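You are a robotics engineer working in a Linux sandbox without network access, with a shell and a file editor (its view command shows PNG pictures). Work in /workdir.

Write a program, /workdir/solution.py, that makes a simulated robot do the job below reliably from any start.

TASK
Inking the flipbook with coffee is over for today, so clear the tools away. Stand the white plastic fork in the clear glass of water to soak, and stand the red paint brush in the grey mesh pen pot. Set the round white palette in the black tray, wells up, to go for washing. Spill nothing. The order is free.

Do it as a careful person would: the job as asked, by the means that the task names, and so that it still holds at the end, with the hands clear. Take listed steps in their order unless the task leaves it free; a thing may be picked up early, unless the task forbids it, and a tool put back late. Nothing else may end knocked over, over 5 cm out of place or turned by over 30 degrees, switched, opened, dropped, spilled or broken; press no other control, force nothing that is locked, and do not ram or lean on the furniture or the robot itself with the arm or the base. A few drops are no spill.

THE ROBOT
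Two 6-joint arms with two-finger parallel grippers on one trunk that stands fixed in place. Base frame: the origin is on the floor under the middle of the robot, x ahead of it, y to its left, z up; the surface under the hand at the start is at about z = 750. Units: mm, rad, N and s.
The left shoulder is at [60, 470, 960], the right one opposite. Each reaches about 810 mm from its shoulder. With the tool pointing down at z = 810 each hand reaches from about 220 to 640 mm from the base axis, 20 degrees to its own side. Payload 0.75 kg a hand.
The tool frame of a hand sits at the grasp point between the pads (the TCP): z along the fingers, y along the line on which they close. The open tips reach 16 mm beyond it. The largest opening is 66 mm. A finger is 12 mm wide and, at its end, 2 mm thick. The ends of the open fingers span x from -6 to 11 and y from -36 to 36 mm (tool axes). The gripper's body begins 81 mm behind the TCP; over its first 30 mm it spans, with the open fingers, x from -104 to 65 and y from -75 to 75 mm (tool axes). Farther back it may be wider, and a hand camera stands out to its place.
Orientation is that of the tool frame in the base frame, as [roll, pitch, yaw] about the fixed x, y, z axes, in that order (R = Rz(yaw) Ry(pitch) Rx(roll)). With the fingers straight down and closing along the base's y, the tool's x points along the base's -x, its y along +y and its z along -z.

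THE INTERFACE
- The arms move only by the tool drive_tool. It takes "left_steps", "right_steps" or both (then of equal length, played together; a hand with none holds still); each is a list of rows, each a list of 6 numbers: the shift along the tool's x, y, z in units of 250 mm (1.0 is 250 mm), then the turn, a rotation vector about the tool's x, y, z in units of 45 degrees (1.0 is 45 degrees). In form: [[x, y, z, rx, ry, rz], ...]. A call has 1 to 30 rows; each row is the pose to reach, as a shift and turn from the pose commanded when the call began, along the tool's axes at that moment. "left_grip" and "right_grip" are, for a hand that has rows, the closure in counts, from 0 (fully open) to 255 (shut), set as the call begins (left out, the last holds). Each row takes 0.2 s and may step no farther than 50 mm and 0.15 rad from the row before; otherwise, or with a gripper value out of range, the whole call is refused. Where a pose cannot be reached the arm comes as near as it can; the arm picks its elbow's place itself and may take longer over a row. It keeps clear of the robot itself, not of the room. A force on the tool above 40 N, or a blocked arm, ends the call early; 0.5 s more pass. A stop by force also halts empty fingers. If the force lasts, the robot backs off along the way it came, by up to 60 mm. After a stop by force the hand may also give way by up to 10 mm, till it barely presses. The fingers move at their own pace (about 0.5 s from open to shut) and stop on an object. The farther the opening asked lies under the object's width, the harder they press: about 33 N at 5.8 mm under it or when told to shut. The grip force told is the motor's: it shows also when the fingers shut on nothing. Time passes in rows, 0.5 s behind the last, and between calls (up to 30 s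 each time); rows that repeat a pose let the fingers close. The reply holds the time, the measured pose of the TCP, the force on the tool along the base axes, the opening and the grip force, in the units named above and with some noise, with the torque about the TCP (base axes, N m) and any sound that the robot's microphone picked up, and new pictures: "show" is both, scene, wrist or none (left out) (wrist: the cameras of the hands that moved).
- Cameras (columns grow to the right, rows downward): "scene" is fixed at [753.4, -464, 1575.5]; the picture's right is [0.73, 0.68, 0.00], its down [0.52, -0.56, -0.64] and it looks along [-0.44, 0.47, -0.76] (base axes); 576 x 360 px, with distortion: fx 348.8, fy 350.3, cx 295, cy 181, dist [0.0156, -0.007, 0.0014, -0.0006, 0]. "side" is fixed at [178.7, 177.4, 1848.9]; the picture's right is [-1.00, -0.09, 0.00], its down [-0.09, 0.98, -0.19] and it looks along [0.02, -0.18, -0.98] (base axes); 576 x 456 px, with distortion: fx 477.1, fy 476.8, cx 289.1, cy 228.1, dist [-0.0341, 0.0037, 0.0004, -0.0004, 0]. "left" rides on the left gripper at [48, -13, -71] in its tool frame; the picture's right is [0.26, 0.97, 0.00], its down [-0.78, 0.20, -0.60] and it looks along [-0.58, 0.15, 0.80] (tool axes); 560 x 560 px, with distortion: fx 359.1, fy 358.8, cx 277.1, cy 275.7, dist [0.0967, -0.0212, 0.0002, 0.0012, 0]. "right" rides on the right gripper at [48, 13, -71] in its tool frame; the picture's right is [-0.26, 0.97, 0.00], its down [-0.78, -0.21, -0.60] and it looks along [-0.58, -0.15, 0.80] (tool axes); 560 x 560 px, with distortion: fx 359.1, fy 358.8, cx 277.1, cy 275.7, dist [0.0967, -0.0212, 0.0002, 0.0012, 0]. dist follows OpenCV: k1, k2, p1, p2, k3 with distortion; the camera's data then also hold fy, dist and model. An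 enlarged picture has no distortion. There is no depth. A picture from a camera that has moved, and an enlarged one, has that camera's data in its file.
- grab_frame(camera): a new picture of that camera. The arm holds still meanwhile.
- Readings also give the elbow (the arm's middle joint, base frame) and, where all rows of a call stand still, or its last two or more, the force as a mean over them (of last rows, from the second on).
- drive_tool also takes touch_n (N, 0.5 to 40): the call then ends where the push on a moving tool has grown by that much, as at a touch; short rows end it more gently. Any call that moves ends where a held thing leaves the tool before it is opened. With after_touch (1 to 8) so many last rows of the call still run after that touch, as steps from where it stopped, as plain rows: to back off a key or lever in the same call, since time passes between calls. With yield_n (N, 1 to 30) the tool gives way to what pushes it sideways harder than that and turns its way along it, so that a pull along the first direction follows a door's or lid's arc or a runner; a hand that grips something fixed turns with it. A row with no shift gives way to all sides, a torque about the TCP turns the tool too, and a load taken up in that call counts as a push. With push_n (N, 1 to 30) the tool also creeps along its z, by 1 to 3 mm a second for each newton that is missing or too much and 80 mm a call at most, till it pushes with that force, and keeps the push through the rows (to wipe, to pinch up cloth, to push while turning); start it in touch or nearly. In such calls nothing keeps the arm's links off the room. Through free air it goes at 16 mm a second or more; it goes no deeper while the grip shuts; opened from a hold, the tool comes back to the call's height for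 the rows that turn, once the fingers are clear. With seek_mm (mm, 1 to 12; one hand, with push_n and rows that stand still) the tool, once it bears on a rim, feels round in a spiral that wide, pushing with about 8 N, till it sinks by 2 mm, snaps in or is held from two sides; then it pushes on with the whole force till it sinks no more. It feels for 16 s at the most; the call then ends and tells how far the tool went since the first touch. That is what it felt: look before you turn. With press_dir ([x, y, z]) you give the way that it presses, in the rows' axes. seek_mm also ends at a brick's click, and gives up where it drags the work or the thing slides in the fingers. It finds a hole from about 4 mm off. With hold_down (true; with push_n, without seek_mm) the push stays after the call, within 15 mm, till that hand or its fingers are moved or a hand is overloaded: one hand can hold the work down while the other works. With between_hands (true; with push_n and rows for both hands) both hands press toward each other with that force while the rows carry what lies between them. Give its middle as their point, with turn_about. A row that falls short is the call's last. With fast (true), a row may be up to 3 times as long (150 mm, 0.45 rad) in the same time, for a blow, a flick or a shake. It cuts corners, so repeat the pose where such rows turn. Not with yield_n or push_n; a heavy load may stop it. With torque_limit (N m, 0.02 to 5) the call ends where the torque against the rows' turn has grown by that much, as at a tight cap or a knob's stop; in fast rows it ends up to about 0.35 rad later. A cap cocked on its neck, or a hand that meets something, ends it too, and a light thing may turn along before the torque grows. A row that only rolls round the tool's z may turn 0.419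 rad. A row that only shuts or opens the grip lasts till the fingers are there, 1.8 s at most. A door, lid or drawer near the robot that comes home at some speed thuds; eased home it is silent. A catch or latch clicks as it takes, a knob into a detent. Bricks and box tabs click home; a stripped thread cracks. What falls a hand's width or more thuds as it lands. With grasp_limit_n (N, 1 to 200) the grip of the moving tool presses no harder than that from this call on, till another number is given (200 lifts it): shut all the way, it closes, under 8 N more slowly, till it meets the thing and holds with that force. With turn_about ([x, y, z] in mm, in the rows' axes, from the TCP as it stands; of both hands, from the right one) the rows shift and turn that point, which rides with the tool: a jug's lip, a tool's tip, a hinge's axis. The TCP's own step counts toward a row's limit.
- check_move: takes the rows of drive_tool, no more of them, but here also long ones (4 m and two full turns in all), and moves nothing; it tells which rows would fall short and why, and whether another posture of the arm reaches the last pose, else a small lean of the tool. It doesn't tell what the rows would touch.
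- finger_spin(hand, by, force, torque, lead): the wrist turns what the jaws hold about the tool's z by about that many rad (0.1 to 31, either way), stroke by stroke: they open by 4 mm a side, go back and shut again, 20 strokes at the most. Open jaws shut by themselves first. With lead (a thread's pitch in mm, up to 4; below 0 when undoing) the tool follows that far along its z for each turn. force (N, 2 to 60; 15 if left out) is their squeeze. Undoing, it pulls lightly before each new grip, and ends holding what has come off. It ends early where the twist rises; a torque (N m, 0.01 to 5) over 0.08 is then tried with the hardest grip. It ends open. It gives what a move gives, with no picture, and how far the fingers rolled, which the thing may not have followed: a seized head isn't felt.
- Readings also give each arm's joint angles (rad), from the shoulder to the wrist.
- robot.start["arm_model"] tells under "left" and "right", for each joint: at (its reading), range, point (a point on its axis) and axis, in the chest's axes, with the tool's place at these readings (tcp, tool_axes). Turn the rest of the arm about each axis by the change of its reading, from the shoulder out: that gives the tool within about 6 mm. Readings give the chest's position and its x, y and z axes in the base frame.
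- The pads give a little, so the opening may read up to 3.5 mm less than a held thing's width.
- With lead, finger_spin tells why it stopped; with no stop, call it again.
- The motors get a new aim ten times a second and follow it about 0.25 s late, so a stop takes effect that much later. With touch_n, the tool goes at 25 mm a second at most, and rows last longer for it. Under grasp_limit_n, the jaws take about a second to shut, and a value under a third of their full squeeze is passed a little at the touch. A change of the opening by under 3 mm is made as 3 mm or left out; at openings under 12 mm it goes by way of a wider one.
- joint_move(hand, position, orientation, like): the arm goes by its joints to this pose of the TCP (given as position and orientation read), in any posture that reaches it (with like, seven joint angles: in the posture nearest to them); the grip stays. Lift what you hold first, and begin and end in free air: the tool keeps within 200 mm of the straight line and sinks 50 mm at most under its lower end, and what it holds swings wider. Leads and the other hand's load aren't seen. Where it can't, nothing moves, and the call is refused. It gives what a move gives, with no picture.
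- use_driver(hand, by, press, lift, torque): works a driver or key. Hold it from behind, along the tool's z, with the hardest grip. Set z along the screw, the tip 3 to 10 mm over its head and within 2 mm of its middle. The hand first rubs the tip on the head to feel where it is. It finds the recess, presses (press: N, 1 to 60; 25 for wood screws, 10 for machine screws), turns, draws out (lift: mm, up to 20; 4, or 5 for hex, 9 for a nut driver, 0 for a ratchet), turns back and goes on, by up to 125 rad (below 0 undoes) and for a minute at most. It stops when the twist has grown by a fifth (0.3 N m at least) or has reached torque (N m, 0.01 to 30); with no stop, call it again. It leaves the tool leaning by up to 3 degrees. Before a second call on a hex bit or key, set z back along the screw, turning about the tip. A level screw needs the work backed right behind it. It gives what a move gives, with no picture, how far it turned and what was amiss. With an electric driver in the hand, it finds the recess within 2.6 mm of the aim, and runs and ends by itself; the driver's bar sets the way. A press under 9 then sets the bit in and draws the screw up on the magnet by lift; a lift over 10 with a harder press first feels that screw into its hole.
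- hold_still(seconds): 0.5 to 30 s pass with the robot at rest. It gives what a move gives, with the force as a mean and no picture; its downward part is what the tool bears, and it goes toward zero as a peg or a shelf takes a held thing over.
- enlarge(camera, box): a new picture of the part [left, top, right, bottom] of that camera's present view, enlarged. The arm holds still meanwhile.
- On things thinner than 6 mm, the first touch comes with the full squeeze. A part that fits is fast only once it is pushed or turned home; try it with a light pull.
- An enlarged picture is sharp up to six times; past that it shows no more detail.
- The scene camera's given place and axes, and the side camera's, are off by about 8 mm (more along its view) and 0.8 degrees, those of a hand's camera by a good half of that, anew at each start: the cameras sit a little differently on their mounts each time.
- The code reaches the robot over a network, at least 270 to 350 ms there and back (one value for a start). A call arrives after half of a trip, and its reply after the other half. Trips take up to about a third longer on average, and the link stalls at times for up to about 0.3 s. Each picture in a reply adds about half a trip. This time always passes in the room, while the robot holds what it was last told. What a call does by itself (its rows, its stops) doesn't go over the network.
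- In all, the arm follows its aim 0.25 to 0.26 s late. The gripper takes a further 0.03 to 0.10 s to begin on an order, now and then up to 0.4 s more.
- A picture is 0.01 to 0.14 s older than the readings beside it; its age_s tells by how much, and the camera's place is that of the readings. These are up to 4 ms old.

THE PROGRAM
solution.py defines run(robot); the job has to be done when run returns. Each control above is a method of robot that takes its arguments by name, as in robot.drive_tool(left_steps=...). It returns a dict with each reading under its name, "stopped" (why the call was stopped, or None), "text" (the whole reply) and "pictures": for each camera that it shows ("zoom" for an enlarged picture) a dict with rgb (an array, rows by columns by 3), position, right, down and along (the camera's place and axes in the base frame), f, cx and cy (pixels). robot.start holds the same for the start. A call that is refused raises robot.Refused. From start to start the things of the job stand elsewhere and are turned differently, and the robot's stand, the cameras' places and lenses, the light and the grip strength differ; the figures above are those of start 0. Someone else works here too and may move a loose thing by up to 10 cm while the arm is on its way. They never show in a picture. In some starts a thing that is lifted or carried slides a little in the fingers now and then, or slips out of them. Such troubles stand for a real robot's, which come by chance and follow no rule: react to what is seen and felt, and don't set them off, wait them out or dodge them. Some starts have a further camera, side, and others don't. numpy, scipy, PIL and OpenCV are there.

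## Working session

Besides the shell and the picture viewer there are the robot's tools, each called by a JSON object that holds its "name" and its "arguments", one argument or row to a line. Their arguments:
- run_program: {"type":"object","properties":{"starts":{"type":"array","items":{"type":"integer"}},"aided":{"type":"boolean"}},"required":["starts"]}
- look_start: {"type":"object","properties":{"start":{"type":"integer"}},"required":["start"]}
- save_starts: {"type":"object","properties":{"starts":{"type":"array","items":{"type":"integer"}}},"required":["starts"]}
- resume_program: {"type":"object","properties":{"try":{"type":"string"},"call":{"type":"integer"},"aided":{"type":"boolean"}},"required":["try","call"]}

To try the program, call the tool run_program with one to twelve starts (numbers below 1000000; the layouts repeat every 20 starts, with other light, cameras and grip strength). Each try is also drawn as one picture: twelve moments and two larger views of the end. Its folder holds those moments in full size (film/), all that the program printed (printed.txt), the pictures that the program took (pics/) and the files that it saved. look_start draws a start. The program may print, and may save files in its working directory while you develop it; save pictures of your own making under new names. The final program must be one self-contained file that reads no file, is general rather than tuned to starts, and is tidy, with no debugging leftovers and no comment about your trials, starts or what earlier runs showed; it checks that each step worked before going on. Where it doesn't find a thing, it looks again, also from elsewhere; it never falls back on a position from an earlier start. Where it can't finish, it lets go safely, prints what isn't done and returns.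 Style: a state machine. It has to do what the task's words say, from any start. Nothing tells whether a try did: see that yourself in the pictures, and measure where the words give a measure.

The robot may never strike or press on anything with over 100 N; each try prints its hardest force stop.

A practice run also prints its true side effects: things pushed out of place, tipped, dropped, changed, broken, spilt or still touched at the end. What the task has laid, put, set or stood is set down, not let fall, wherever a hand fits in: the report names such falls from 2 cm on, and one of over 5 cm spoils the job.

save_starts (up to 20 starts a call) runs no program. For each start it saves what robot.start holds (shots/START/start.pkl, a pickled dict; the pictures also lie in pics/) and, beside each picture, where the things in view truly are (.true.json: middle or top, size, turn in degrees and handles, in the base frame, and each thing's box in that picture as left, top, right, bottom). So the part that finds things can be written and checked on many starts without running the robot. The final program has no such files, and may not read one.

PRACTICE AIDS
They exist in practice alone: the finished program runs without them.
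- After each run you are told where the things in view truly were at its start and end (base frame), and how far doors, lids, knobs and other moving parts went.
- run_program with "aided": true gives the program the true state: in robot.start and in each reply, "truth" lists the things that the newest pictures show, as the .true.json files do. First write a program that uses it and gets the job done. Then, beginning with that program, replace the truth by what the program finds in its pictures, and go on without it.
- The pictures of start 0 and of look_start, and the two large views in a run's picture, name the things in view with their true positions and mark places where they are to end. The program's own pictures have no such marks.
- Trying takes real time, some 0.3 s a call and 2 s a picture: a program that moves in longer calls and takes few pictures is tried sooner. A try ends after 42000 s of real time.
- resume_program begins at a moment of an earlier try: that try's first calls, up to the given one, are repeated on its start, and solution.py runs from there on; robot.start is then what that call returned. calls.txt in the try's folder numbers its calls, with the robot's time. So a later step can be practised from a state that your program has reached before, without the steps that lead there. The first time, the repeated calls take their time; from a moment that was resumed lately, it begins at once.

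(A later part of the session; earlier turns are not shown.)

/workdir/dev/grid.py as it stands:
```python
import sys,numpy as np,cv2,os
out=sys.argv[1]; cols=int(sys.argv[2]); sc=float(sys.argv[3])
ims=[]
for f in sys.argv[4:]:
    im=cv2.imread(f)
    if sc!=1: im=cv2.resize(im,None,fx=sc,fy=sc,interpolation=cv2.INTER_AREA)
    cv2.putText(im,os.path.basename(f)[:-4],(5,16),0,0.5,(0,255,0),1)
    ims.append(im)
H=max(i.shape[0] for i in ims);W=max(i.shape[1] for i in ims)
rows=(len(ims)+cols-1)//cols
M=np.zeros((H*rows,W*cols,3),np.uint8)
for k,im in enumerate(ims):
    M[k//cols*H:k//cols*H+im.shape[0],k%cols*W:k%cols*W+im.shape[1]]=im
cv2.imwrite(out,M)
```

View /tmp/ends_032.png

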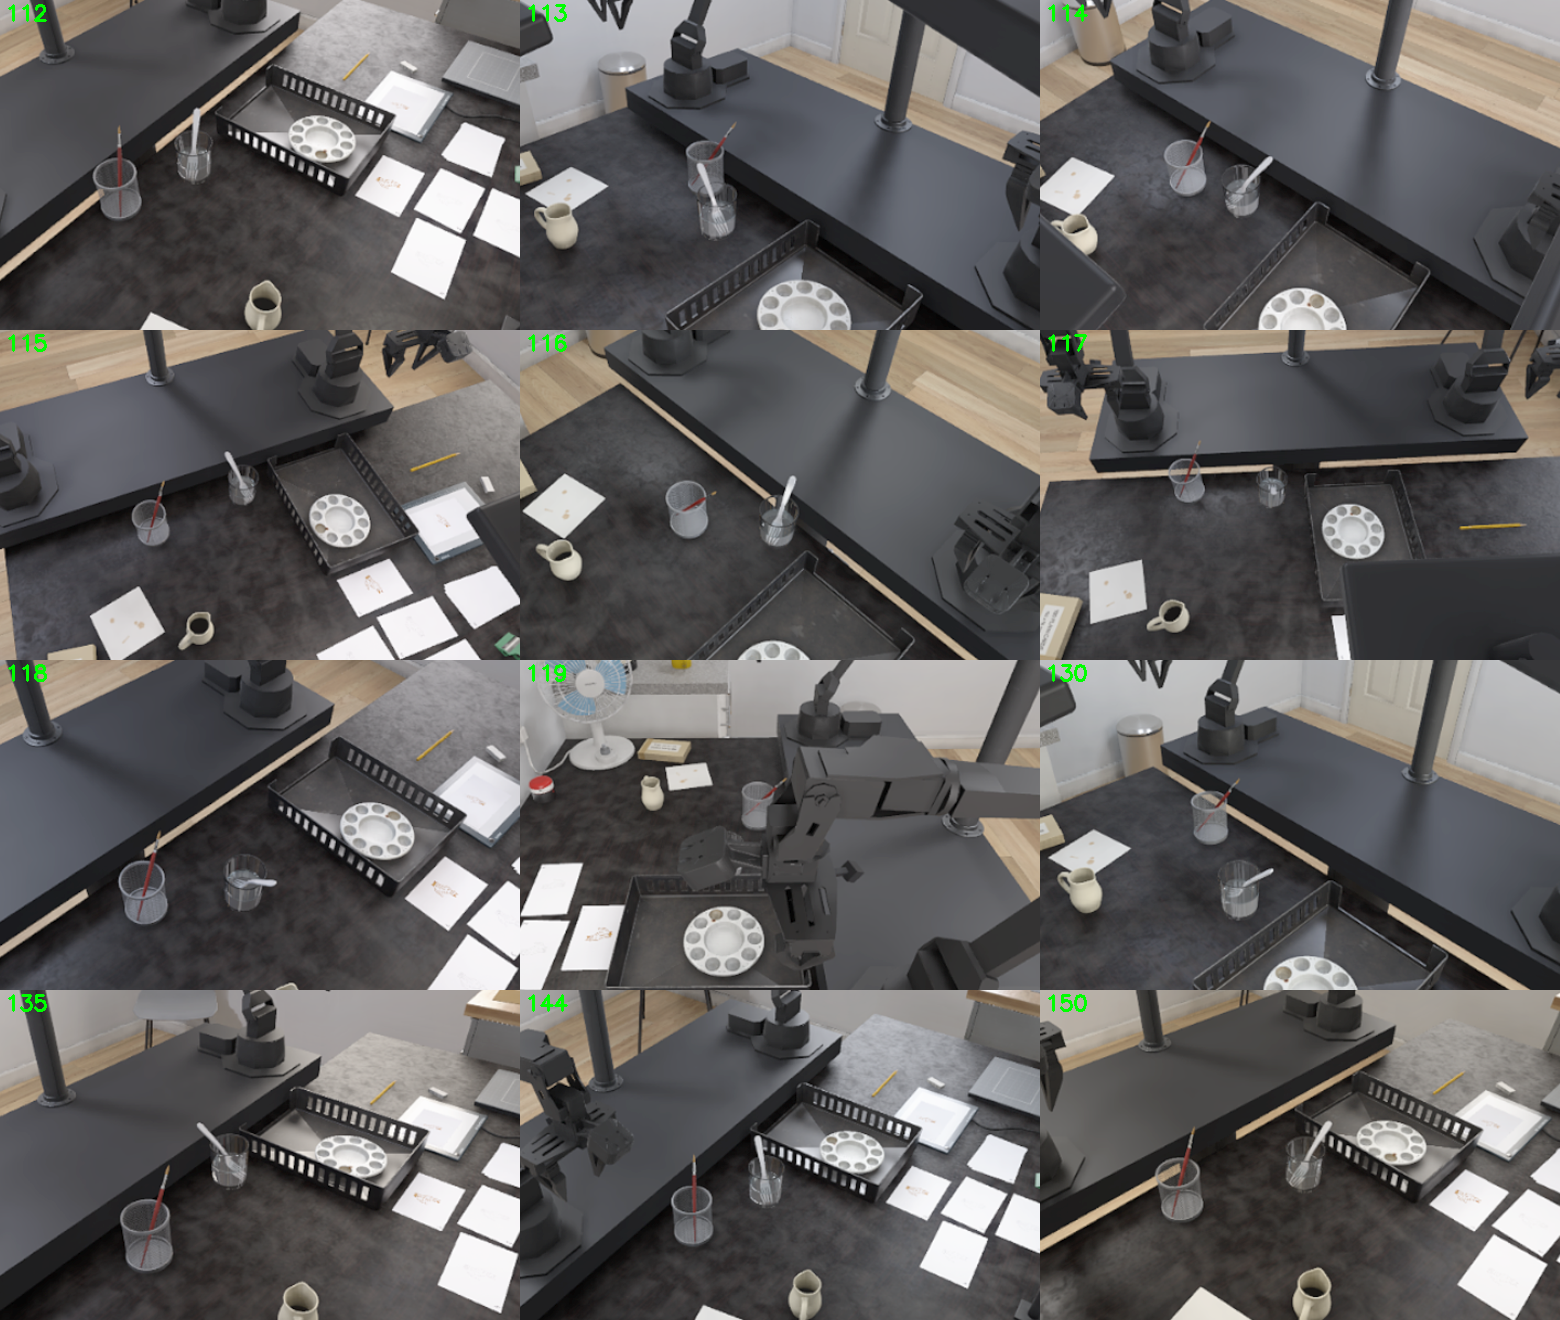

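View /tmp/ends_031.png

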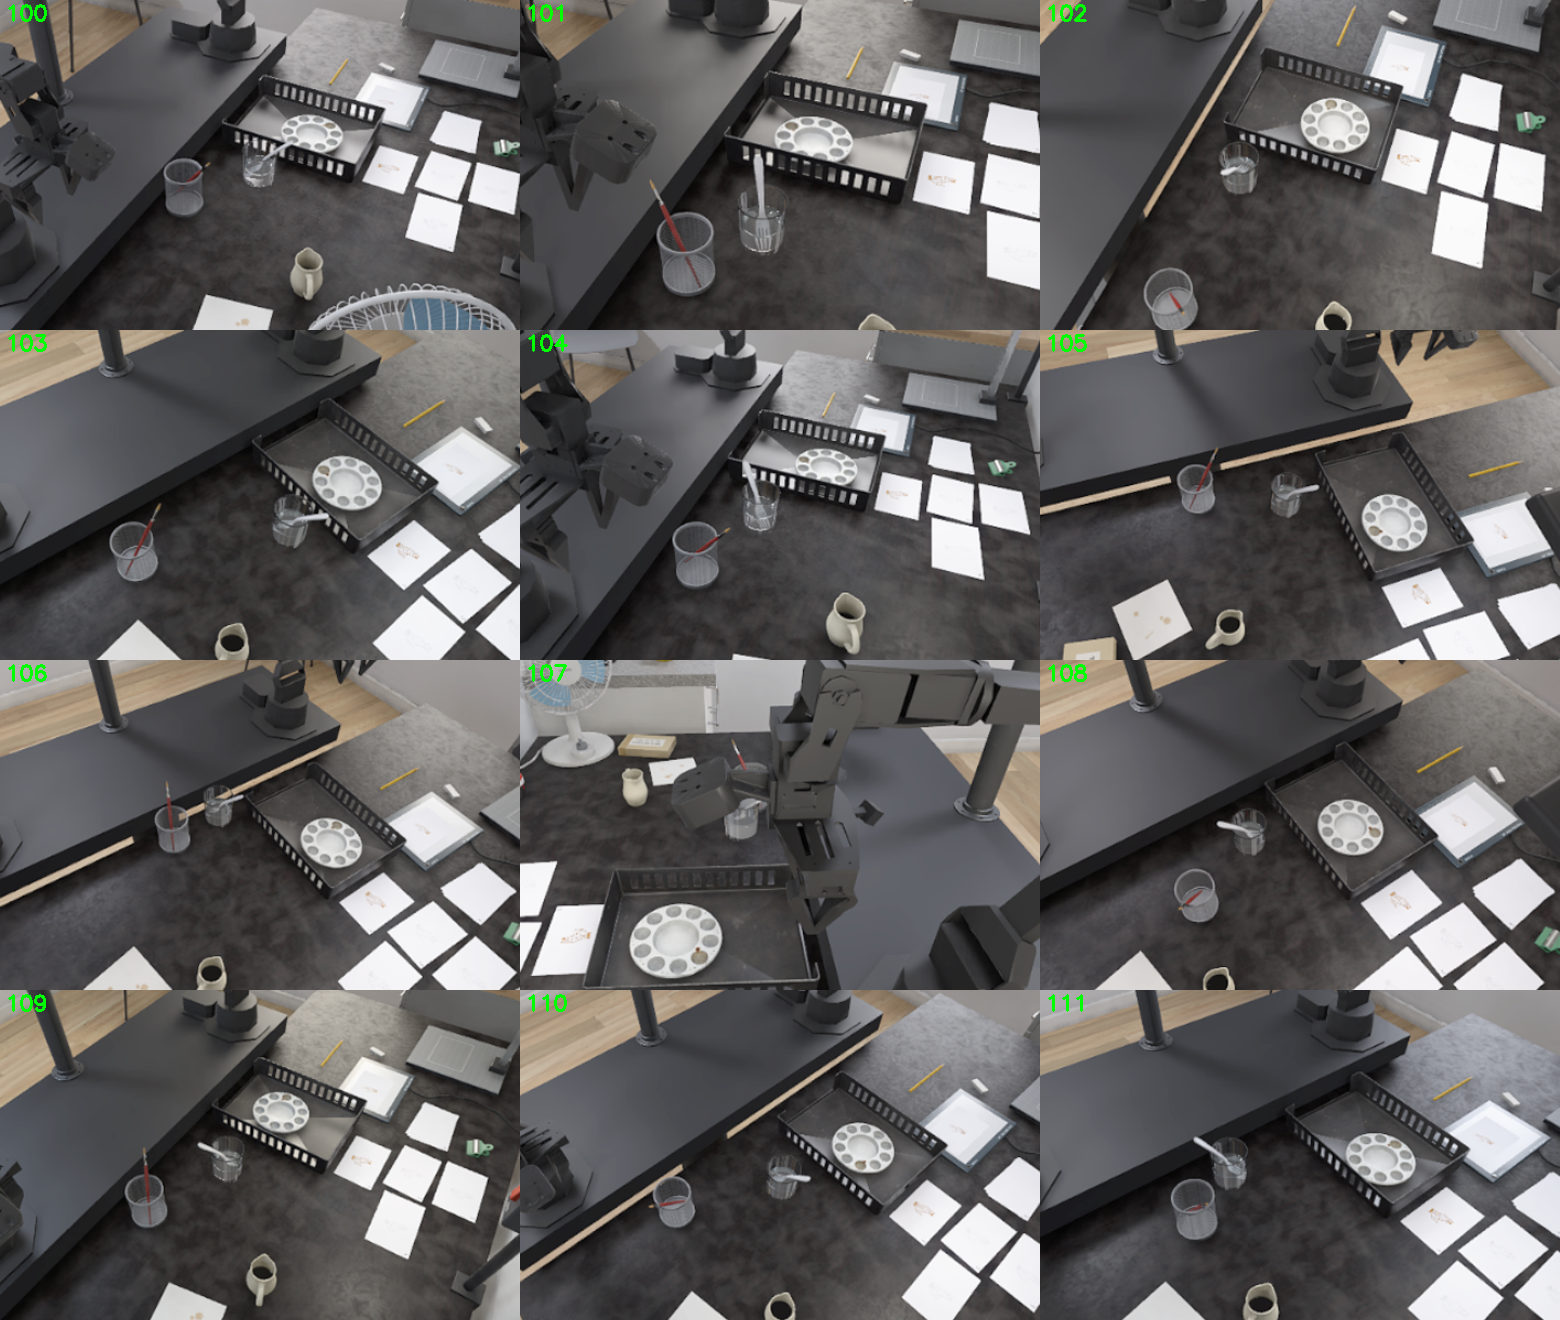

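```bash
cd /workdir && for d in 031_start104 031_start107 031_start108 032_start113 032_start114 032_start116 032_start130 032_start144; do echo $d: $(ls runs/$d/pics | grep png | grep -v zoom | sed 's/.png//;s/_left/L/;s/_right/R/;s/_scene/SC/;s/_side/SD/' | tr '\n' ' '); done
```

```text
031_start104: 000L 000R 000SC 000SD 018L 021R 027R 032R 035R 040R 047L 053L 055L 059L 066R 069R 072R 077L 091L 097R 101R 104R 116SC 147R 149R 153R 156R 161R 164R 167R 171R 183SC 213R 216R 219R 225R 246R 252L 257R 260R 263R 268R 294R 300L 303L 307L 344L 347L 351R
031_start107: 000L 000R 000SC 000SD 016L 019R 026R 031R 035R 038R 045L 051L 053L 057L 064R 067R 069R 074L 088L 090L 096R 100R 103R 115SC 148R 151R 155R 158R 172SC 200R 202R 205R 211R 221R 226L 232R 238L 241L 244L 277L 282R 285R
031_start108: 000L 000R 000SC 000SD 018L 021R 028R 031R 035R 038R 045L 049L 053L 056L 060L 067R 070R 072R 077L 082R 088L 094L 097L 122L 128R 134L 136L 141L 144L 156R 162L 164L 167L 171L 174L 211L 217R 219R 221R 225R 228R 239SC 267R 273L 276L 280L 292SC 319L 321L 325R
032_start113: 000L 000R 000SC 000SD 018L 021R 028R 033R 038R 042R 049L 053L 057L 061L 063L 070R 074R 076R 081L 086R 089R 093R 096R 101R 116R 120R 123R 126R 138SC 168R 173L 176L 180L 193SC 226R 229R 233R 236R 264R 271L 274L 278L 310L 315R 317R
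032_start114: 000L 000R 000SC 000SD 014L 017R 024R 029R 033R 036R 043L 049L 053L 055L 062R 065R 067R 073L 086L 092R 096R 100R 106R 119R 123R 125R 128R 130R 133R 135R 138R 140R 143R 145R 148R 150R 152R 155R 157R 159R 162R 165R 169R 181SC 186SC 209R 212R 215R 219R 251R 253R 259L 262L 265L 299L 303R 308R 312R 327R 331R 334R 337R 348SC 353SC 378R 384L 389R
032_start116: 000L 000R 000SC 000SD 018L 021R 028R 034R 039R 042R 049L 053L 057L 061L 065L 068L 075R 078R 083L 088R 094L 099L 103L 141L 148R 151R 154R 167SC 196R 202L 205L 208L 213L 227R 233L 236L 240L 272L 276L 279L 282L 293SC 324L 330R 335L
032_start130: 000L 000R 000SC 000SD 017L 020R 027R 032R 037R 039R 047L 051L 057L 059L 066R 070R 073R 078L 092L 098R 102R 115R 121L 127R 131R 134R 137R 166R 172L 186R 192L 195L 198L 233L 238R 242R 245R 256SC 284R 287R 292R 296R 326R 329R 332R 336R 347SC 370R 373R 377L
032_start144: 000L 000R 000SC 000SD 017L 020R 026R 031R 035R 038R 045L 048L 054L 058L 065R 068R 070R 075L 089L 095R 099R 102R 114SC 142R 146R 149R 152R 158R 161R 164R 167R 179SC 209R 212R 216R 219R 244R 250L 253L 256L 293L 295L 299R
```

View /workdir/runs/032_start114/film.png

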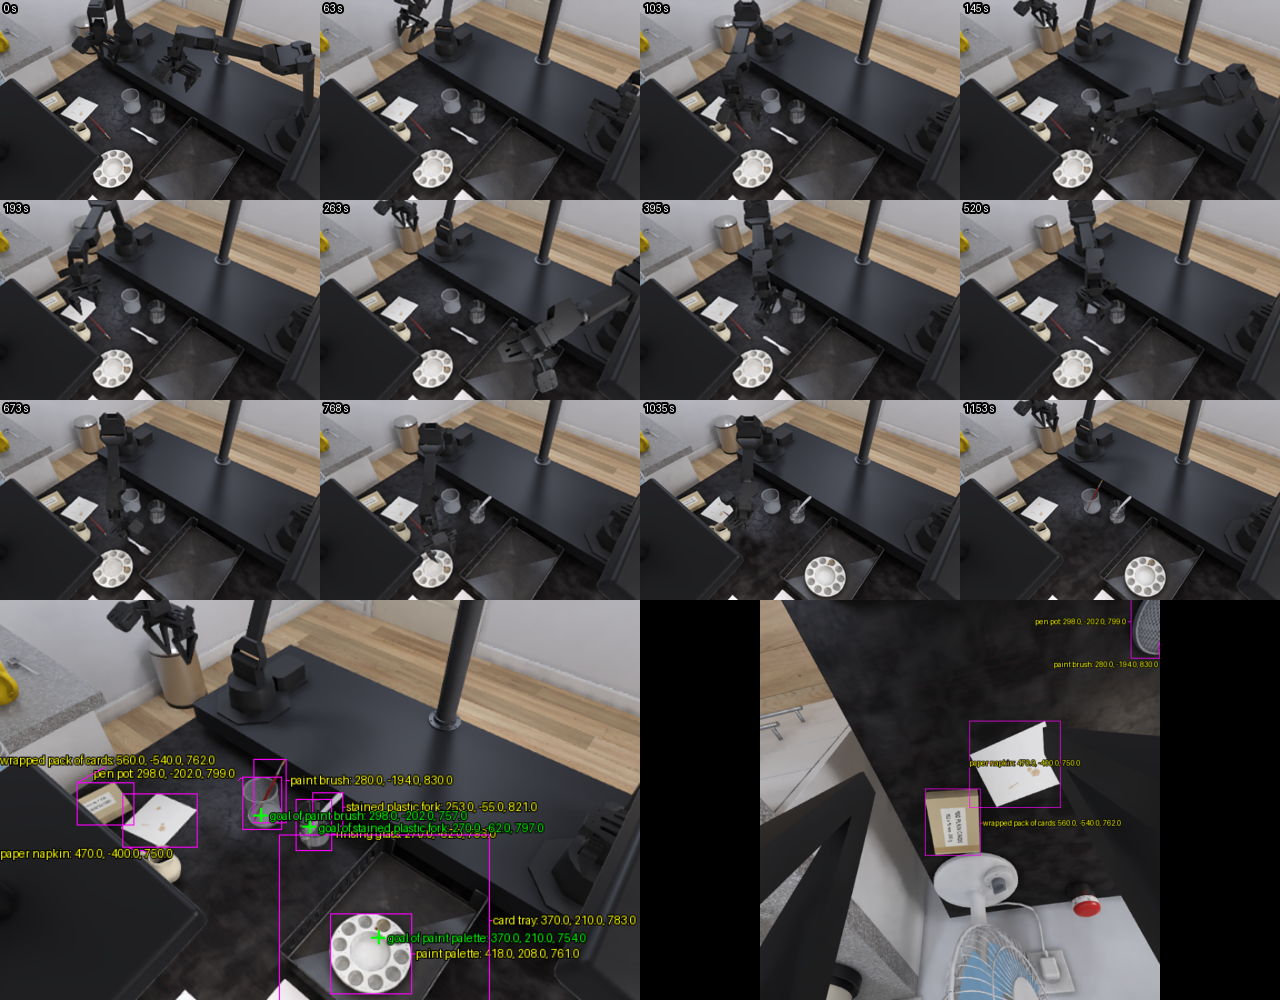

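```bash
cd /workdir && P=runs/032_start114/pics && python dev/grid.py /tmp/g114.png 6 0.42 $(for n in 092 096 100 106 119 123 125 128 130 133 135 138 140 143 145 148 150 152 155 157 159 162 165 169; do echo $P/${n}_right.png; done); ls $P | grep png | tr '\n' ' ' | cut -c1-1500
```

```text
000_left.png 000_right.png 000_scene.png 000_side.png 006_zoom.png 007_zoom.png 008_zoom.png 009_zoom.png 010_zoom.png 011_zoom.png 014_left.png 017_right.png 024_right.png 029_right.png 033_right.png 036_right.png 043_left.png 049_left.png 053_left.png 055_left.png 062_right.png 065_right.png 067_right.png 073_left.png 077_zoom.png 078_zoom.png 079_zoom.png 080_zoom.png 081_zoom.png 082_zoom.png 086_left.png 092_right.png 096_right.png 100_right.png 106_right.png 110_zoom.png 111_zoom.png 112_zoom.png 113_zoom.png 114_zoom.png 115_zoom.png 119_right.png 123_right.png 125_right.png 128_right.png 130_right.png 133_right.png 135_right.png 138_right.png 140_right.png 143_right.png 145_right.png 148_right.png 150_right.png 152_right.png 155_right.png 157_right.png 159_right.png 162_right.png 165_right.png 169_right.png 181_scene.png 185_zoom.png 186_scene.png 188_zoom.png 191_zoom.png 192_zoom.png 194_zoom.png 195_zoom.png 209_right.png 212_right.png 215_right.png 219_right.png 251_right.png 253_right.png 259_left.png 262_left.png 265_left.png 281_zoom.png 282_zoom.png 284_zoom.png 285_zoom.png 286_zoom.png 287_zoom.png 299_left.png 303_right.png 308_right.png 312_right.png 327_right.png 331_right.png 334_right.png 337_right.png 348_scene.png 352_zoom.png 353_scene.png 357_zoom.png 361_zoom.png 362_zoom.png 364_zoom.png 365_zoom.png 378_right.png 384_left.png 389_right.png 
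```

View /tmp/g114.png

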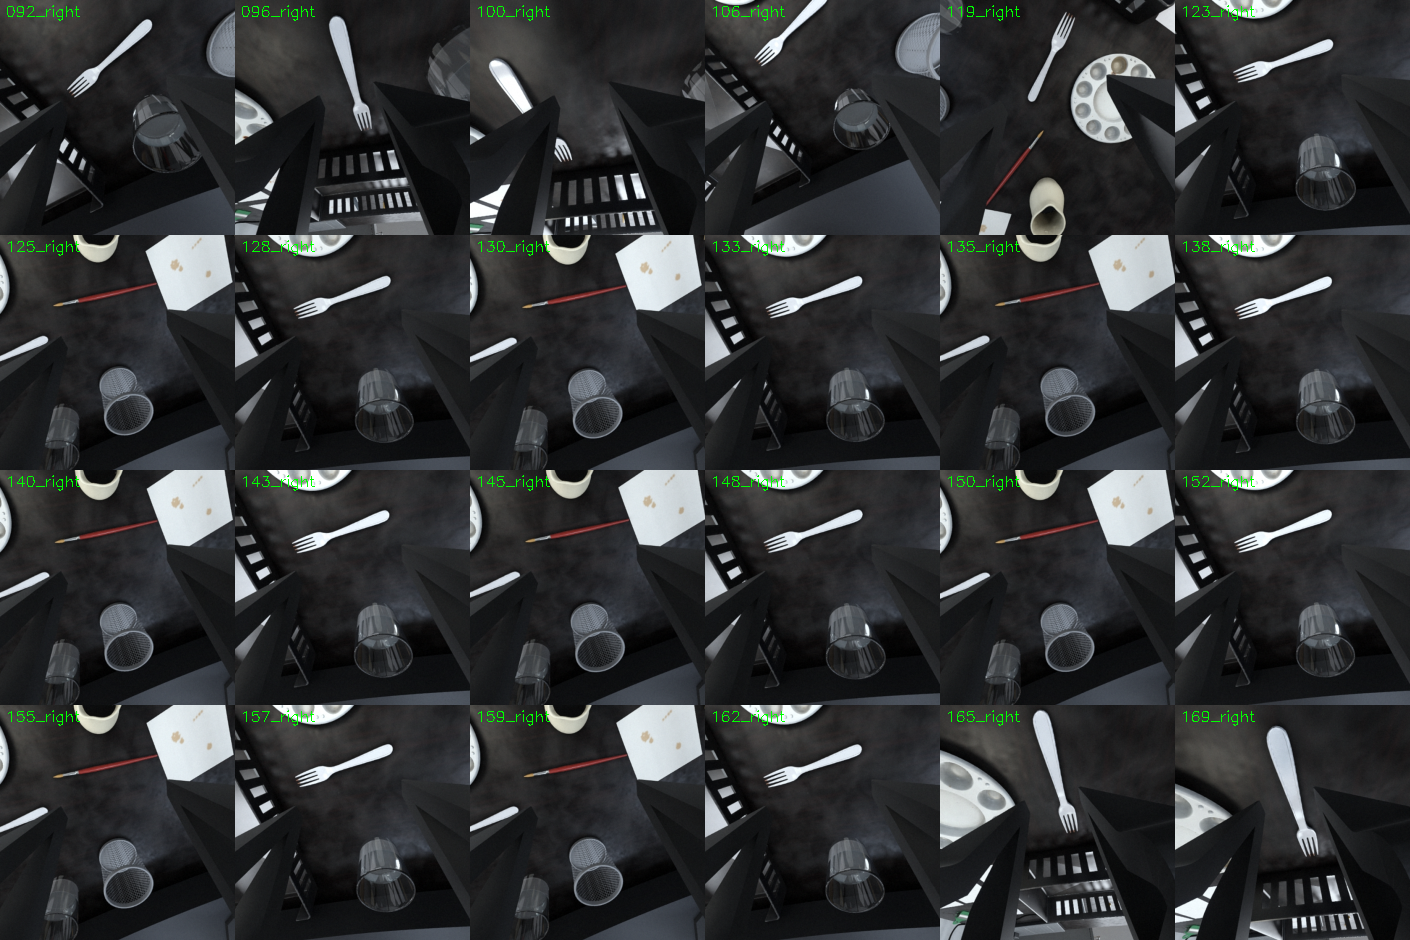

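```bash
cd /workdir && cat src/40_eyes.py
```

```text
# ---------------------------------------------------------------- finding the things

class Eyes:
    """Takes the pictures and keeps the desk up to date. `sure` names what a hand's camera has seen from near by."""

    def __init__(self, robot, arms, desk):
        self.robot, self.arms, self.desk = robot, arms, desk
        self.errors = {camera: {} for camera in ("scene", "side") if camera in robot.start["pictures"]}
        self.reports = {camera: {} for camera in self.errors}
        self.scene = View.of(robot.start["pictures"]["scene"])
        self.shapes = dict(SHAPES)
        self.sure, self.lost = set(), set()
        self.unseen = np.ones(len(SPOTS))
        self.mounts = {arm: View.of(robot.start["pictures"][arm.side]).seen_from(arm) for arm in arms}

    def lose(self, name):
        """Note that a thing may have fallen or rolled to anywhere."""
        self.sure.discard(name)
        self.lost.add(name)
        self.unseen[:] = 1.0
        if name == "fork":
            self.shapes[name] = FALLEN_FORK

    def in_hand(self, arm):
        """A new view from a hand, in its tool frame."""
        view, mount = View.of(self.robot.grab_frame(camera=arm.side)["pictures"][arm.side]), self.mounts[arm]
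        return View(view.rgb, view.seen, view.lens, mount.position, mount.axes)

    def set_mount(self, arm):
        """Correct the place of a hand's camera by the fingers in its picture. Returns whether they showed clearly."""
        shift, match = fit_mount(self.in_hand(arm), arm.width)
        if match > 0.5:
            self.mounts[arm] = self.mounts[arm].moved(shift)
        return match > 0.5

    def window(self, arm, opening):
        """The hand's camera in the tool frame, with the fingers and their load masked."""
        view = self.mounts[arm].moved()
        for finger in hand_parts(arm.side, opening)[:2]:
            view.hide(finger, 2.0)
        for points in arm.load:
            view.hide(points, 12.0)
        return view

    def sight(self, arm):
        """The line of sight short of the fingertips, in the tool frame, with the most free view around it."""
        view = self.window(arm, arm.width if arm.load else WIDE_OPEN)
        room = cv2.distanceTransform(np.pad(view.seen, 1), cv2.DIST_L2, 5)[:int(0.36 * len(view.seen))]
        row, column = np.unravel_index(room.argmax(), room.shape)
        return view.position, unit(view.axes @ np.linalg.solve(view.lens, [column, row, 1.0]))

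    def wrist(self, arm):
        """A new view of the room from a hand."""
        view = self.in_hand(arm).moved(arm.place, arm.axes)
        view.seen &= self.window(arm, arm.width).seen
        return view

    def fixed(self, low=AREA[0], high=AREA[1]):
        """Enlarged views of a part of the table from the cameras in the room, with the arms masked."""
        corners = np.column_stack(combinations((low[0], high[0]), (low[1], high[1]), (TABLE, TABLE + 100)))
        views = {}
        for camera in self.errors:
            whole = View.of(self.robot.start["pictures"][camera])
            size = np.array(whole.seen.shape[::-1])
            pixels = np.clip(whole.pixels(corners), 0, size)
            first, span = pixels.min(0), np.ptp(pixels, axis=0)
            if span.min() < 20:
                continue
            pixel = np.linalg.norm(corners.mean(0) - whole.position) / whole.lens[0, 0]
            counts = np.clip(np.ceil(0.84 * pixel * span / size), 1, 2).astype(int)
            tile = span * np.where(counts > 1, 0.56, 1.0)
            starts = [first + (span - tile) * step for step in np.ndindex(*counts)]
            views[camera] = View.joined([self.enlarged(camera, start, start + tile) for start in starts])
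            self.mask(views[camera], self.arms)
        return views

    @staticmethod
    def mask(view, arms):
        for arm in arms:
            elbow, wrist = arm.kin.links(arm.q)[:2]
            view.hide(np.array([arm.kin.shoulder, elbow]), 65.0)
            view.hide(np.array([elbow, wrist]), 55.0)
            for part in hand_parts(arm.side, arm.width) + arm.load:
                view.hide(carried(part, arm.place, arm.axes), 15.0)

    def enlarged(self, camera, first, last):
        return self.robot.enlarge(camera=camera, box=[int(edge) for edge in (*first, *last)])["pictures"]["zoom"]

    def error(self, camera, name):
        """By how much a camera in the room misplaces a thing."""
        known = self.errors.get(camera)
        return known.get(name, np.mean(list(known.values()), axis=0)) if known else np.zeros(3)

    def tolerance(self, camera, name):
        """By how much a camera may still misplace a thing that is far from it."""
        return 20.0 if camera in SIDES else 10.0 if name in self.errors[camera] else 45.0

    def prepared(self, camera, view, name):
        """A view set right for one thing, with the solid things in its way masked."""
        view = view.moved(-self.error(camera, name))
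        for other in ("pot", "jug") + ("palette",) * (name in POSTS):
            if other != name and other in self.desk.places:
                radius, height = POSTS[other]
                base = self.desk.places[other] + radius * heading(COMPASS)
                view.hide(np.vstack([base, base + height * UP]), 0.0)
        return view

    def crowded(self, name, spot):
        """Whether a thing at this spot would stand inside another."""
        return name in POSTS and any(
            np.linalg.norm(self.desk.places[other][:2] - spot) < POSTS[name][0] + POSTS[other][0] - 30
            for other in set(POSTS) & set(self.desk.places) - {name})

    def judge(self, name, views, spot, reach):
        """How much the views speak for a thing being near a spot, and the best match in each."""
        shape = self.shapes[name]
        sights = {camera: sight for camera, view in views.items() if (sight := shape.fit(view, spot, reach))}
        worth = sum(max(shape.worth(sight), -0.1) * (2 if camera in SIDES else 1) for camera, sight in sights.items())
        return worth if any(map(shape.clear, sights.values())) else min(worth, 0.0), sights

    def find(self, name, views):
        """The matches for a thing in the views: where it was, or else where it may have got to."""
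        shape, old = self.shapes[name], self.desk.places.get(name)
        needed, area = 0.0, AREA
        if old is not None:
            worth, sights = self.judge(name, views, old[:2], 80.0 if name == "brush" else 35.0)
            if worth > 0:
                return sights
            if any(sight.share > 0.75 and self.near(camera, views[camera], old) for camera, sight in sights.items()):
                self.sure.discard(name)
                self.lost.add(name)
            if name not in self.lost:
                needed, area = 0.25, np.clip(old[:2] + [[-130], [130]], *AREA + [[-30], [30]])
        spots = [np.array([sight.x, sight.y]) for view in views.values() for sight in shape.search(view, *area)
                 if sight.match > 0.85 * shape.least * max(sight.share, 0.7)]
        reach = 20.0 if all(self.errors.values()) else 40.0
        verdicts = [self.judge(name, views, spot, reach) for spot in spots if not self.crowded(name, spot)]
        worth, sights = max(verdicts, key=lambda verdict: verdict[0], default=(0.0, {}))
        return sights if worth > needed else {}

    def locate(self, name, views):
        """Bring a thing's place up to date. Returns whether a hand's camera saw it well."""
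        views = {camera: self.prepared(camera, view, name) for camera, view in views.items()}
        sights = {camera: sight for camera, sight in self.find(name, views).items() if self.shapes[name].clear(sight)}
        places = {camera: np.array([sight.x, sight.y, TABLE]) for camera, sight in sights.items()}
        for camera in set(places) & set(self.reports):
            self.reports[camera][name] = places[camera] + self.error(camera, name)
        near = [camera for camera, sight in sights.items()
                if self.near(camera, views[camera], places[camera]) and (name not in STICKS or sight.share > 0.9)]
        old = self.desk.places.get(name)
        rough = [camera for camera in sights if camera not in SIDES or old is None or name in self.lost]
        stayed = old is not None and any(np.linalg.norm(place - old) < self.tolerance(camera, name)
                                         for camera, place in places.items())
        if not near and (stayed or not rough):
            return False
        best = max(near or rough, key=sights.get)
        self.desk.places[name], self.desk.yaws[name] = places[best], sights[best].yaw
        self.sure.discard(name)
        if near:
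            self.sure.add(name)
            self.lost.discard(name)
            for camera, reports in self.reports.items():
                error = reports.pop(name, np.inf) - places[best]
                if np.linalg.norm(error) < 60.0:
                    self.errors[camera][name] = error
        return bool(near)

    @staticmethod
    def near(camera, view, place):
        """Whether a view is a hand's, and close and steep enough to place a thing within about a centimetre."""
        return camera in SIDES and np.sum((view.position - place) ** 2) / (view.position[2] - TABLE) < 620.0

    def update(self, views, names):
        """Locate these things. Returns those that a hand's camera saw well."""
        around = SPOTS[:, None] + 45 * heading(COMPASS[::6]) + np.arange(6)[:, None] % 2 * 90 * UP
        for view in views.values():
            steep = unit(view.position - SPOTS)[:, 2] > 0.5
            self.unseen[steep & np.isfinite(view.sample(view.seen, around)).all(1)] *= 0.3
        return {name for name in names if self.locate(name, views)}

    def hiding_place(self, name):
        """The next patch of table to search: one that was little seen, and near where the thing was."""
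        last = self.desk.places.get(name, SPOTS.mean(0))
        patches = np.linalg.norm(SPOTS[:, None] - SPOTS, axis=-1) < 90.0
        best = (patches @ (self.unseen * np.exp(-np.linalg.norm(SPOTS - last, axis=1) / 250))).argmax()
        self.unseen[patches[best]] *= 0.4
        return SPOTS[best]

    def find_paper(self, views):
        """Note the light patches on the table that are none of the known things."""
        light = np.fmin.reduce([view.sample(whites(view.rgb), SPOTS) for view in views.values()])
        self.desk.paper = SPOTS[(light > np.nanmedian(light) + 1.0) & (self.desk.clearance(SPOTS[:, None]) > 30.0)]

    def unmoved(self, name, reach):
        """Whether the cameras in the room leave a thing where it is thought to be."""
        place = self.desk.places[name][:2]
        self.locate(name, self.fixed(place - reach, place + reach))
        return name in self.sure

    def pinpoint(self, name, view, reach):
        """Line a thing up from just above it, a stick only across its length. Returns whether it is within reach."""
        shape, place, yaw = self.shapes[name], self.desk.places[name], self.desk.yaws[name]
        sight = shape.fit(view, place[:2], reach + 2, (-3.0, 0.0, 3.0, 6.0), yaw if name in STICKS else None)
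        if not sight or not shape.clear(sight, 0.22):
            return False
        shift = np.array([sight.x, sight.y, TABLE]) - place
        if np.linalg.norm(shift) > reach:
            return False
        if name in STICKS:
            shift -= shift @ heading(sight.yaw) * heading(sight.yaw)
        self.desk.places[name], self.desk.yaws[name] = place + shift, sight.yaw
        return True

    def backdrop(self, arm):
        """The scene camera's view with the other arm masked, and how much glare there is, or was, around each pixel."""
        view = View.of(self.robot.grab_frame(camera="scene")["pictures"]["scene"])
        self.mask(view, [other for other in self.arms if other is not arm])
        light = whites(np.maximum(view.rgb, self.scene.rgb)).astype(np.float32)
        glare = np.clip(light - np.nanmedian(view.sample(light, SPOTS)) - 0.3, 0, 1)
        return view, cv2.GaussianBlur(cv2.dilate(glare, np.ones((7, 7))), (0, 0), 3.0)

    def swing(self, arm, hold):
        """By how much the scene camera shows a stick to have swung between the pads; None if it does not show it."""
        angles, across, along = combinations(np.radians(np.arange(-21.0, 81.0, 1.5)), np.arange(-24.0, 25.0, 2.0),
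                                             np.arange(-18.0, 19.0, 9.0))
        pad, ways = carried(hold.pad, arm.place, arm.axes), hold.pointing(hold.slant + angles) @ arm.axes.T
        pads = pad + across[:, None] * unit(np.cross(ways, pad - self.scene.position)) + along[:, None] * ways
        starts, ends = pads + 16.0 * ways, pads + (hold.length - 12.0) * ways
        pixels = self.scene.pixels(np.vstack([starts, ends]))
        box = np.clip([pixels.min(0) - 10, pixels.max(0) + 10], 0, self.scene.seen.shape[::-1])
        view = View.of(self.enlarged("scene", *box)).moved(-self.error("scene", HOMES[hold.name]))
        scores = streak(hold.name, view, starts, ends, (-2.0, 0.0, 2.0))
        best = scores > scores.max() - 0.05
        return angles[best].mean() if scores.max() > 0.8 and np.ptp(angles[best]) < 0.4 else None

    def standing(self, name, view):
        """Foot and top of a stick that this view shows in its cup, from the middle of the cup's base; or None."""
        cup, (first, last) = self.desk.places[HOMES[name]], STREAKS[name].stretch
        lean, bend, low, high = combinations(np.radians(np.arange(0, 360, 4)), np.radians(np.arange(-60, 61, 10)),
                                             (20.0, 27.0, 34.0), (29.0, 35.0, 41.0))
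        feet = CUP_FLOOR * UP - low[:, None] * heading(lean + bend)
        ways = unit(POSTS[HOMES[name]][1] * UP + high[:, None] * heading(lean) - feet)
        scores = streak(name, view, cup + feet + first * ways, cup + feet + last * ways)
        best = scores.argmax()
        return (feet[best], feet[best] + 2 * STICKS[name].half * ways[best]) if scores[best] > 0.62 else None
```

```bash
cd /workdir; cp -r src dev/src_032; grep -n "^class \|^def " src/20_vision.py; sed -n '/^class Shape/,/^def /p' src/20_vision.py | head -150; cat dev/wrap.py | head -120
```

```text
5:class View:
92:def slope(layer, blur):
97:def smooth(field, blur):
101:def edges(rgb):
107:def lines(rgb):
113:def bands(rgb):
119:def reds(rgb):
123:def whites(rgb):
127:def creams(rgb):
136:def ring(weight, radius, count=48):
142:def chain(weight, *corners, step=4.0):
152:def flanks(weight, *corners, step=4.0):
158:class Layer:
175:class Shape:
250:class AnyShape(Shape):
260:def fork_shape(roll=0.0, slant=0.0):
297:def fit_mount(view, opening):
316:def palette_outline(view, middle):
331:def outline_misfits(view, outline, middle):
339:def corrected(model, view, errors):
349:def fit_errors(sights, middle):
366:class Perch(namedtuple("Perch", "place tilt")):
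374:def rough_perch(views, spot, reach):
391:def fine_perch(views, perch):
417:def streak(name, view, starts, ends, play=(0.0,)):
class Shape:
    """How a thing looks from above; `least` is the match that counts as seeing it."""

    def __init__(self, *layers, least, yaws=1, cell=3):
        self.layers, self.least, self.cell = layers, least, cell
        self.yaws = np.arange(yaws) * 2 * np.pi / yaws
        self.radius = cell * int(max(np.abs(layer.spots).max() for layer in layers) / cell + 6)

    def search(self, view, low, high, tries=3, yaw=None):
        """The best matches with the middle between two corners, and near a yaw if one is given."""
        yaws = self.yaws if yaw is None else self.yaws[np.cos(self.yaws - yaw) > 0.96]
        corner = np.floor(low) - self.radius
        size = self.cell * ((high - low) // self.cell + 1).astype(int) + 2 * self.radius
        plans = {height: view.plan(height, corner, size) for height in {layer.height for layer in self.layers}}
        if not any(seen.any() for _, seen in plans.values()):
            return []
        masks = [plans[layer.height][1] for layer in self.layers]
        fields = [(layer.cue(plans[layer.height][0]) * mask).astype(np.complex64)
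                  for layer, mask in zip(self.layers, masks)]
        scores = sum(self.sweep(layer, field, yaws) for layer, field in zip(self.layers, fields))
        found = []
        for _ in range(tries):
            turned, row, column = np.unravel_index(scores.argmax(), scores.shape)
            alike = np.cos(yaws - yaws[turned]) > 0.5
            scores[alike, max(row - 4, 0):row + 5, max(column - 4, 0):column + 5] = -1.0
            spot = self.cell * (column + 1j * row) + (self.radius + self.cell // 2) * (1 + 1j)
            match, share, spot, yaw = self.refine(fields, masks, spot, yaws[turned])
            found.append(Sight(match, share, spot.real + corner[0], spot.imag + corner[1], yaw))
        return sorted(found, reverse=True)

    def fit(self, view, spot, reach, rises=(0.0,), yaw=None):
        """The best match near a spot, if the thing may lie above the table by any of these rises."""
        sights = [(self.worth(sight) - 0.0003 * rise ** 2, sight) for rise in rises
                  for sight in self.search(view.moved(-rise * UP), spot - reach, spot + reach, 1, yaw)]
        return max(sights)[1] if sights else None

    def worth(self, sight):
        """How much a match speaks for the thing, or against it if below zero."""
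        return sight.match - self.least * sight.share

    def clear(self, sight, share=0.7):
        """Whether a match counts, if at least this share of the thing has to be in view."""
        return sight.match > self.least * max(sight.share, share)

    def sweep(self, layer, field, yaws):
        """A layer's match in each cell and at each yaw."""
        shrink, fine = 1 / self.cell, np.dstack([field.real, field.imag])
        coarse = cv2.resize(fine, None, fx=shrink, fy=shrink, interpolation=cv2.INTER_AREA)
        half, scores = self.radius // self.cell, []
        for spots, wants in zip(*layer.turned(yaws)):
            kernel = np.zeros((2 * half + 1, 2 * half + 1), np.complex64)
            np.add.at(kernel, self.index(spots * shrink + half * (1 + 1j)), wants)
            scores.append(cv2.matchTemplate(coarse, np.dstack([kernel.real, kernel.imag]), cv2.TM_CCORR))
        return np.array(scores)

    def refine(self, fields, masks, spot, yaw):
        """The best match within a few millimetres and a step of yaw."""
        steps = np.arange(-self.cell - 2, self.cell + 3)
        middles = (spot + steps + 1j * steps[:, None]).reshape(-1, 1, 1)
        yaws = yaw + (np.linspace(-1.25, 1.25, 11) * self.yaws[1] if len(self.yaws) > 1 else np.zeros(1))
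        match = shown = whole = 0.0
        for layer, field, mask in zip(self.layers, fields, masks):
            spots, wants = layer.turned(yaws)
            at = self.index(middles + spots)
            match = match + (field[at] * wants.conj()).real.sum(-1)
            shown = shown + (mask[at] * np.abs(wants)).sum(-1)
            whole += np.abs(layer.wants).sum()
        best = np.unravel_index(match.argmax(), match.shape)
        return match[best], shown[best] / whole, middles[best[0], 0, 0], yaws[best[1]]

    @staticmethod
    def index(spots):
        return np.rint(spots.imag).astype(int), np.rint(spots.real).astype(int)


class AnyShape(Shape):
    """A thing that looks like one of several shapes."""

    def __init__(self, *shapes, least):
        self.shapes, self.least = shapes, least

    def search(self, *where):
        return sorted((sight for shape in self.shapes for sight in shape.search(*where)), reverse=True)


def fork_shape(roll=0.0, slant=0.0):


# ================================================================ DEV WRAPPER
import pickle, time, traceback, functools, sys, builtins
np.set_printoptions(precision=1, suppress=True, linewidth=200)
_NAMES = {'stained plastic fork': 'fork', 'rinsing glass': 'glass', 'paint palette': 'palette', 'card tray': 'tray', 'paint brush': 'brush', 'pen pot': 'pot', 'small coffee jug': 'jug'}
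_D = dict(truth={}, t=0.0, n=0, events=[], last=None, job=None)
_NOSIDE = False
_FAKE = 0
_FORCE = False
_DROP = 0
_LOG = open('log.txt', 'w')
def _say(*a):
    print('%6.1f #%d' % (_D['t'], _D['n']), *a, file=_LOG, flush=True)
def print(*a, **k):
    builtins.print(*a, **k)
    if 'file' not in k: _say('!!', *a)
def _truth(reply):
    for t in reply.get('truth') or []:
        n = _NAMES.get(t['name'])
        if n and 'centre' in t:
            o = _D['truth'].get(n); j = _D['job']
            held = j and j.plan and j.plan.arm and j.plan.arm.load and j.plan.hold.name == n
            if o and not held and np.linalg.norm(np.subtract(o['centre'], t['centre'])) > 6:
                _say('   TRUTH', n, o['centre'], '@%.0f' % o['t'], '->', t['centre'], 'yaw', t['yaw'], 'tilt', t['tilt'])
            _D['truth'][n] = dict(t, t=_D['t'])
class _Robot:
    def __init__(s, robot): s._r = robot; s.start = robot.start; s.Refused = robot.Refused; _truth(robot.start)
    def __getattr__(s, k):
        def call(**kw):
            r = getattr(s._r, k)(**kw); _D['n'] += 1; _D['t'] = r.get('time', _D['t']); _D['last'] = r; _truth(r)
            _D['pics'] = _D.get('pics', 0) + len(r.get('pictures') or ())
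            if k == 'drive_tool':
                side = 'left' if 'left_steps' in kw else 'right'; _D['F'] = np.array(r[side + '_ft_force'])
                if r['stopped'] or r.get('sound'): _say('   STOP', r['stopped'], r.get('sound'), r[side + '_position'], _D['F'], 'w', r[side + '_width'])
            return r
        return call
def _err(name, desk):
    t = _D['truth'].get(name)
    if not t or name not in desk.places: return name + '?'
    e = desk.places[name][:2] - t['centre'][:2]
    y = '/%.0f' % ((np.degrees(desk.yaws[name]) - t['yaw'] - 180 * (name == 'fork') + 180) % 360 - 180) if name in STICKS else ''
    return '%s(%.0f,%.0f%s)' % (name[:3], e[0], e[1], y)
def _pack(v):
    return (np.clip(v.rgb, 0, 255).astype(np.uint8), v.seen.copy(), v.lens, v.position, v.axes)
def _event(kind, **k):
    j = _D['job']
    _D['events'].append(dict(kind=kind, t=_D['t'], n=_D['n'], truth=dict(_D['truth']), places=dict(j.desk.places), yaws=dict(j.desk.yaws), **k))
def _wrap(cls, name):
    def deco(f):
        old = getattr(cls, name)
        setattr(cls, name, functools.wraps(old)(lambda *a, **k: f(old, *a, **k)))
    return deco
for _n in [n for n in vars(Job) if n in 'survey calibrate choose search examine rescue approach grasp gauge find_cup carry_stick stand carry_palette lay_aside set_down check review recover finish'.split()]:
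    @_wrap(Job, _n)
    def _(old, j):
        n = old.__name__; p = j.plan; x = ''
        if n == 'search': x = j.unsure()[0]
        if n in ('approach', 'grasp'): x = '%s %s cost %.1f pitch %.0f twist %.0f relay %s L%s' % (p.hold.name, p.arm.side, p.cost, np.degrees(p.hold.pitch), np.degrees(p.twist), p.relay and '%.0f,%.0f' % p.relay[:2], getattr(p.hold, 'length', ''))
        if n in ('stand', 'set_down', 'carry_stick', 'carry_palette', 'lay_aside'): x = 'w %.1f' % p.arm.width; _inhand(j, n)
        if n != 'choose': _say(n.upper(), x)
        try: return old(j)
        except Trouble: raise
        except Exception: _say('!! BUG', traceback.format_exc()[-900:]); raise
def _inhand(j, tag):
    a, h = j.plan.arm, j.plan.hold
    if not _D['aided']: return
    t = _D['truth'].get(h.name)
    if tag == 'stand' and abs(a.width - 11) > 2 and h.name == 'fork': v = j.eyes.in_hand(a); _event('inhand', tag=tag, name=h.name, side=a.side, view=_pack(v), points=h.points, q=a.q, place=a.place, axes=a.axes, pitch=h.pitch, length=getattr(h, 'length', 0), width=a.width)
    P = carried(h.points, a.place, a.axes); d = unit(P[0] - P[-1])
    _say('   inhand', tag, h.name, 'true-model', (t['centre'] - P.mean(0)), 'tilt', t['tilt'], 'model %.0f' % np.degrees(np.arcsin(abs(d[2]))) if h.name in STICKS else '', 'yaw', t['yaw'], 'age %.0f' % (_D['t'] - t['t']))
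@_wrap(Eyes, 'update')
def _(old, e, views, names):
    _event('update', arms={a.side: (a.place, a.axes, a.q, bool(a.load)) for a in e.arms}, lost=set(e.lost), views={c: _pack(v) for c, v in views.items()}, names=list(names), sure=set(e.sure), errors={c: dict(v) for c, v in e.errors.items()}, reports={c: dict(v) for c, v in e.reports.items()}, standing=dict(e.desk.standing))
    before = dict(e.desk.places); t = time.process_time(); r = old(e, views, names)
    _say('   see', '+'.join(c[:2] for c in views), ' '.join(_err(n, e.desk) + '*' * (n in r) for n in e.desk.places if before.get(n) is not e.desk.places[n]), 'unsure', ','.join(n[:3] for n in SHAPES if n not in e.sure), 'cpu %.1f' % (time.process_time() - t))
    return r
@_wrap(Eyes, 'wrist')
def _(old, e, arm):
    _D['view'] = old(e, arm); return _D['view']
@_wrap(Eyes, 'pinpoint')
def _(old, e, name, view, reach):
    b = e.desk.places[name]; y = e.desk.yaws[name]; r = old(e, name, view, reach)
    _event('pinpoint', name=name, view=_pack(view), before=b, yaw=y, ok=r)
    _say('   pin', r, (e.desk.places[name] - b)[:2], _err(name, e.desk)); return r
@_wrap(Eyes, 'standing')
def _(old, e, name, view):
    r = old(e, name, view); _event('standing', name=name, view=_pack(view), ok=r)
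    t = _D['truth'].get(name); _say('   standing', name, None if r is None else (e.desk.places[HOMES[name]] + (r[0] + r[1]) / 2), t and (t['centre'], t['tilt'])); return r
@_wrap(Arm, 'touch_down')
def _(old, a, place, axes, *k):
    r = old(a, place, axes, *k); _say('   touch dz', r if r is None else round(r, 1), 'xy', (a.place - place)[:2], 'F', _D['F']); return r
@_wrap(Arm, 'grip')
def _(old, a, opening):
    if a.load and _D['job'].plan.hold.name in STICKS: _inhand(_D['job'], 'release')
    old(a, opening)
    if opening == 0: _say('   shut w', a.width); _inhand(_D['job'], 'shut')
@_wrap(Eyes, 'unmoved')
def _(old, e, name, reach):
    b = e.desk.places[name]; e.reports_before = {c: v.get(name) for c, v in e.reports.items()}
    r = old(e, name, reach)
    _say('   unmoved', name, r, _err(name, e.desk), [(c, (v[name] - e.error(c, name) - b)[:2]) for c, v in e.reports.items() if v.get(name) is not e.reports_before[c]]); return r
@_wrap(Eyes, 'swing')
def _(old, e, arm, hold):
    t0 = time.process_time(); r = old(e, arm, hold); t = _D['truth'].get(hold.name)
    _event('swing', name=hold.name, picture=_D['last']['pictures']['zoom'], place=arm.place, axes=arm.axes, hold=(hold.name, hold.pitch, hold.length, hold.reverse, hold.slant - hold.pitch), ok=r, error=e.error('scene', HOMES[hold.name]))
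    _say('   swing', hold.name, r if r is None else round(np.degrees(r)), 'true', t and t['tilt'] - 72, 'slant %.0f' % np.degrees(hold.slant), 'at', arm.place, 'w', arm.width, 'cpu %.1f' % (time.process_time() - t0)); return r
if _FAKE:
    @_wrap(Job, 'gauge')
    def _(old, j):
        if j.plan.hold.slant == j.plan.hold.pitch and _D.get('faked') is not j.origin:
            _D['faked'] = j.origin; j.plan = j.plan._replace(hold=j.plan.hold.swung(np.radians(-_FAKE)))
        return old(j)
    @_wrap(Eyes, 'unmoved')
    def _(old, e, name, reach):
        r = old(e, name, reach); k = _D['cnt' + name] = _D.get('cnt' + name, 0) + 1
        if (name, k) in (('glass', 2), ('pot', 1)): e.sure.discard(name); return False
        return r
if _FORCE:
    _holds = holds
```

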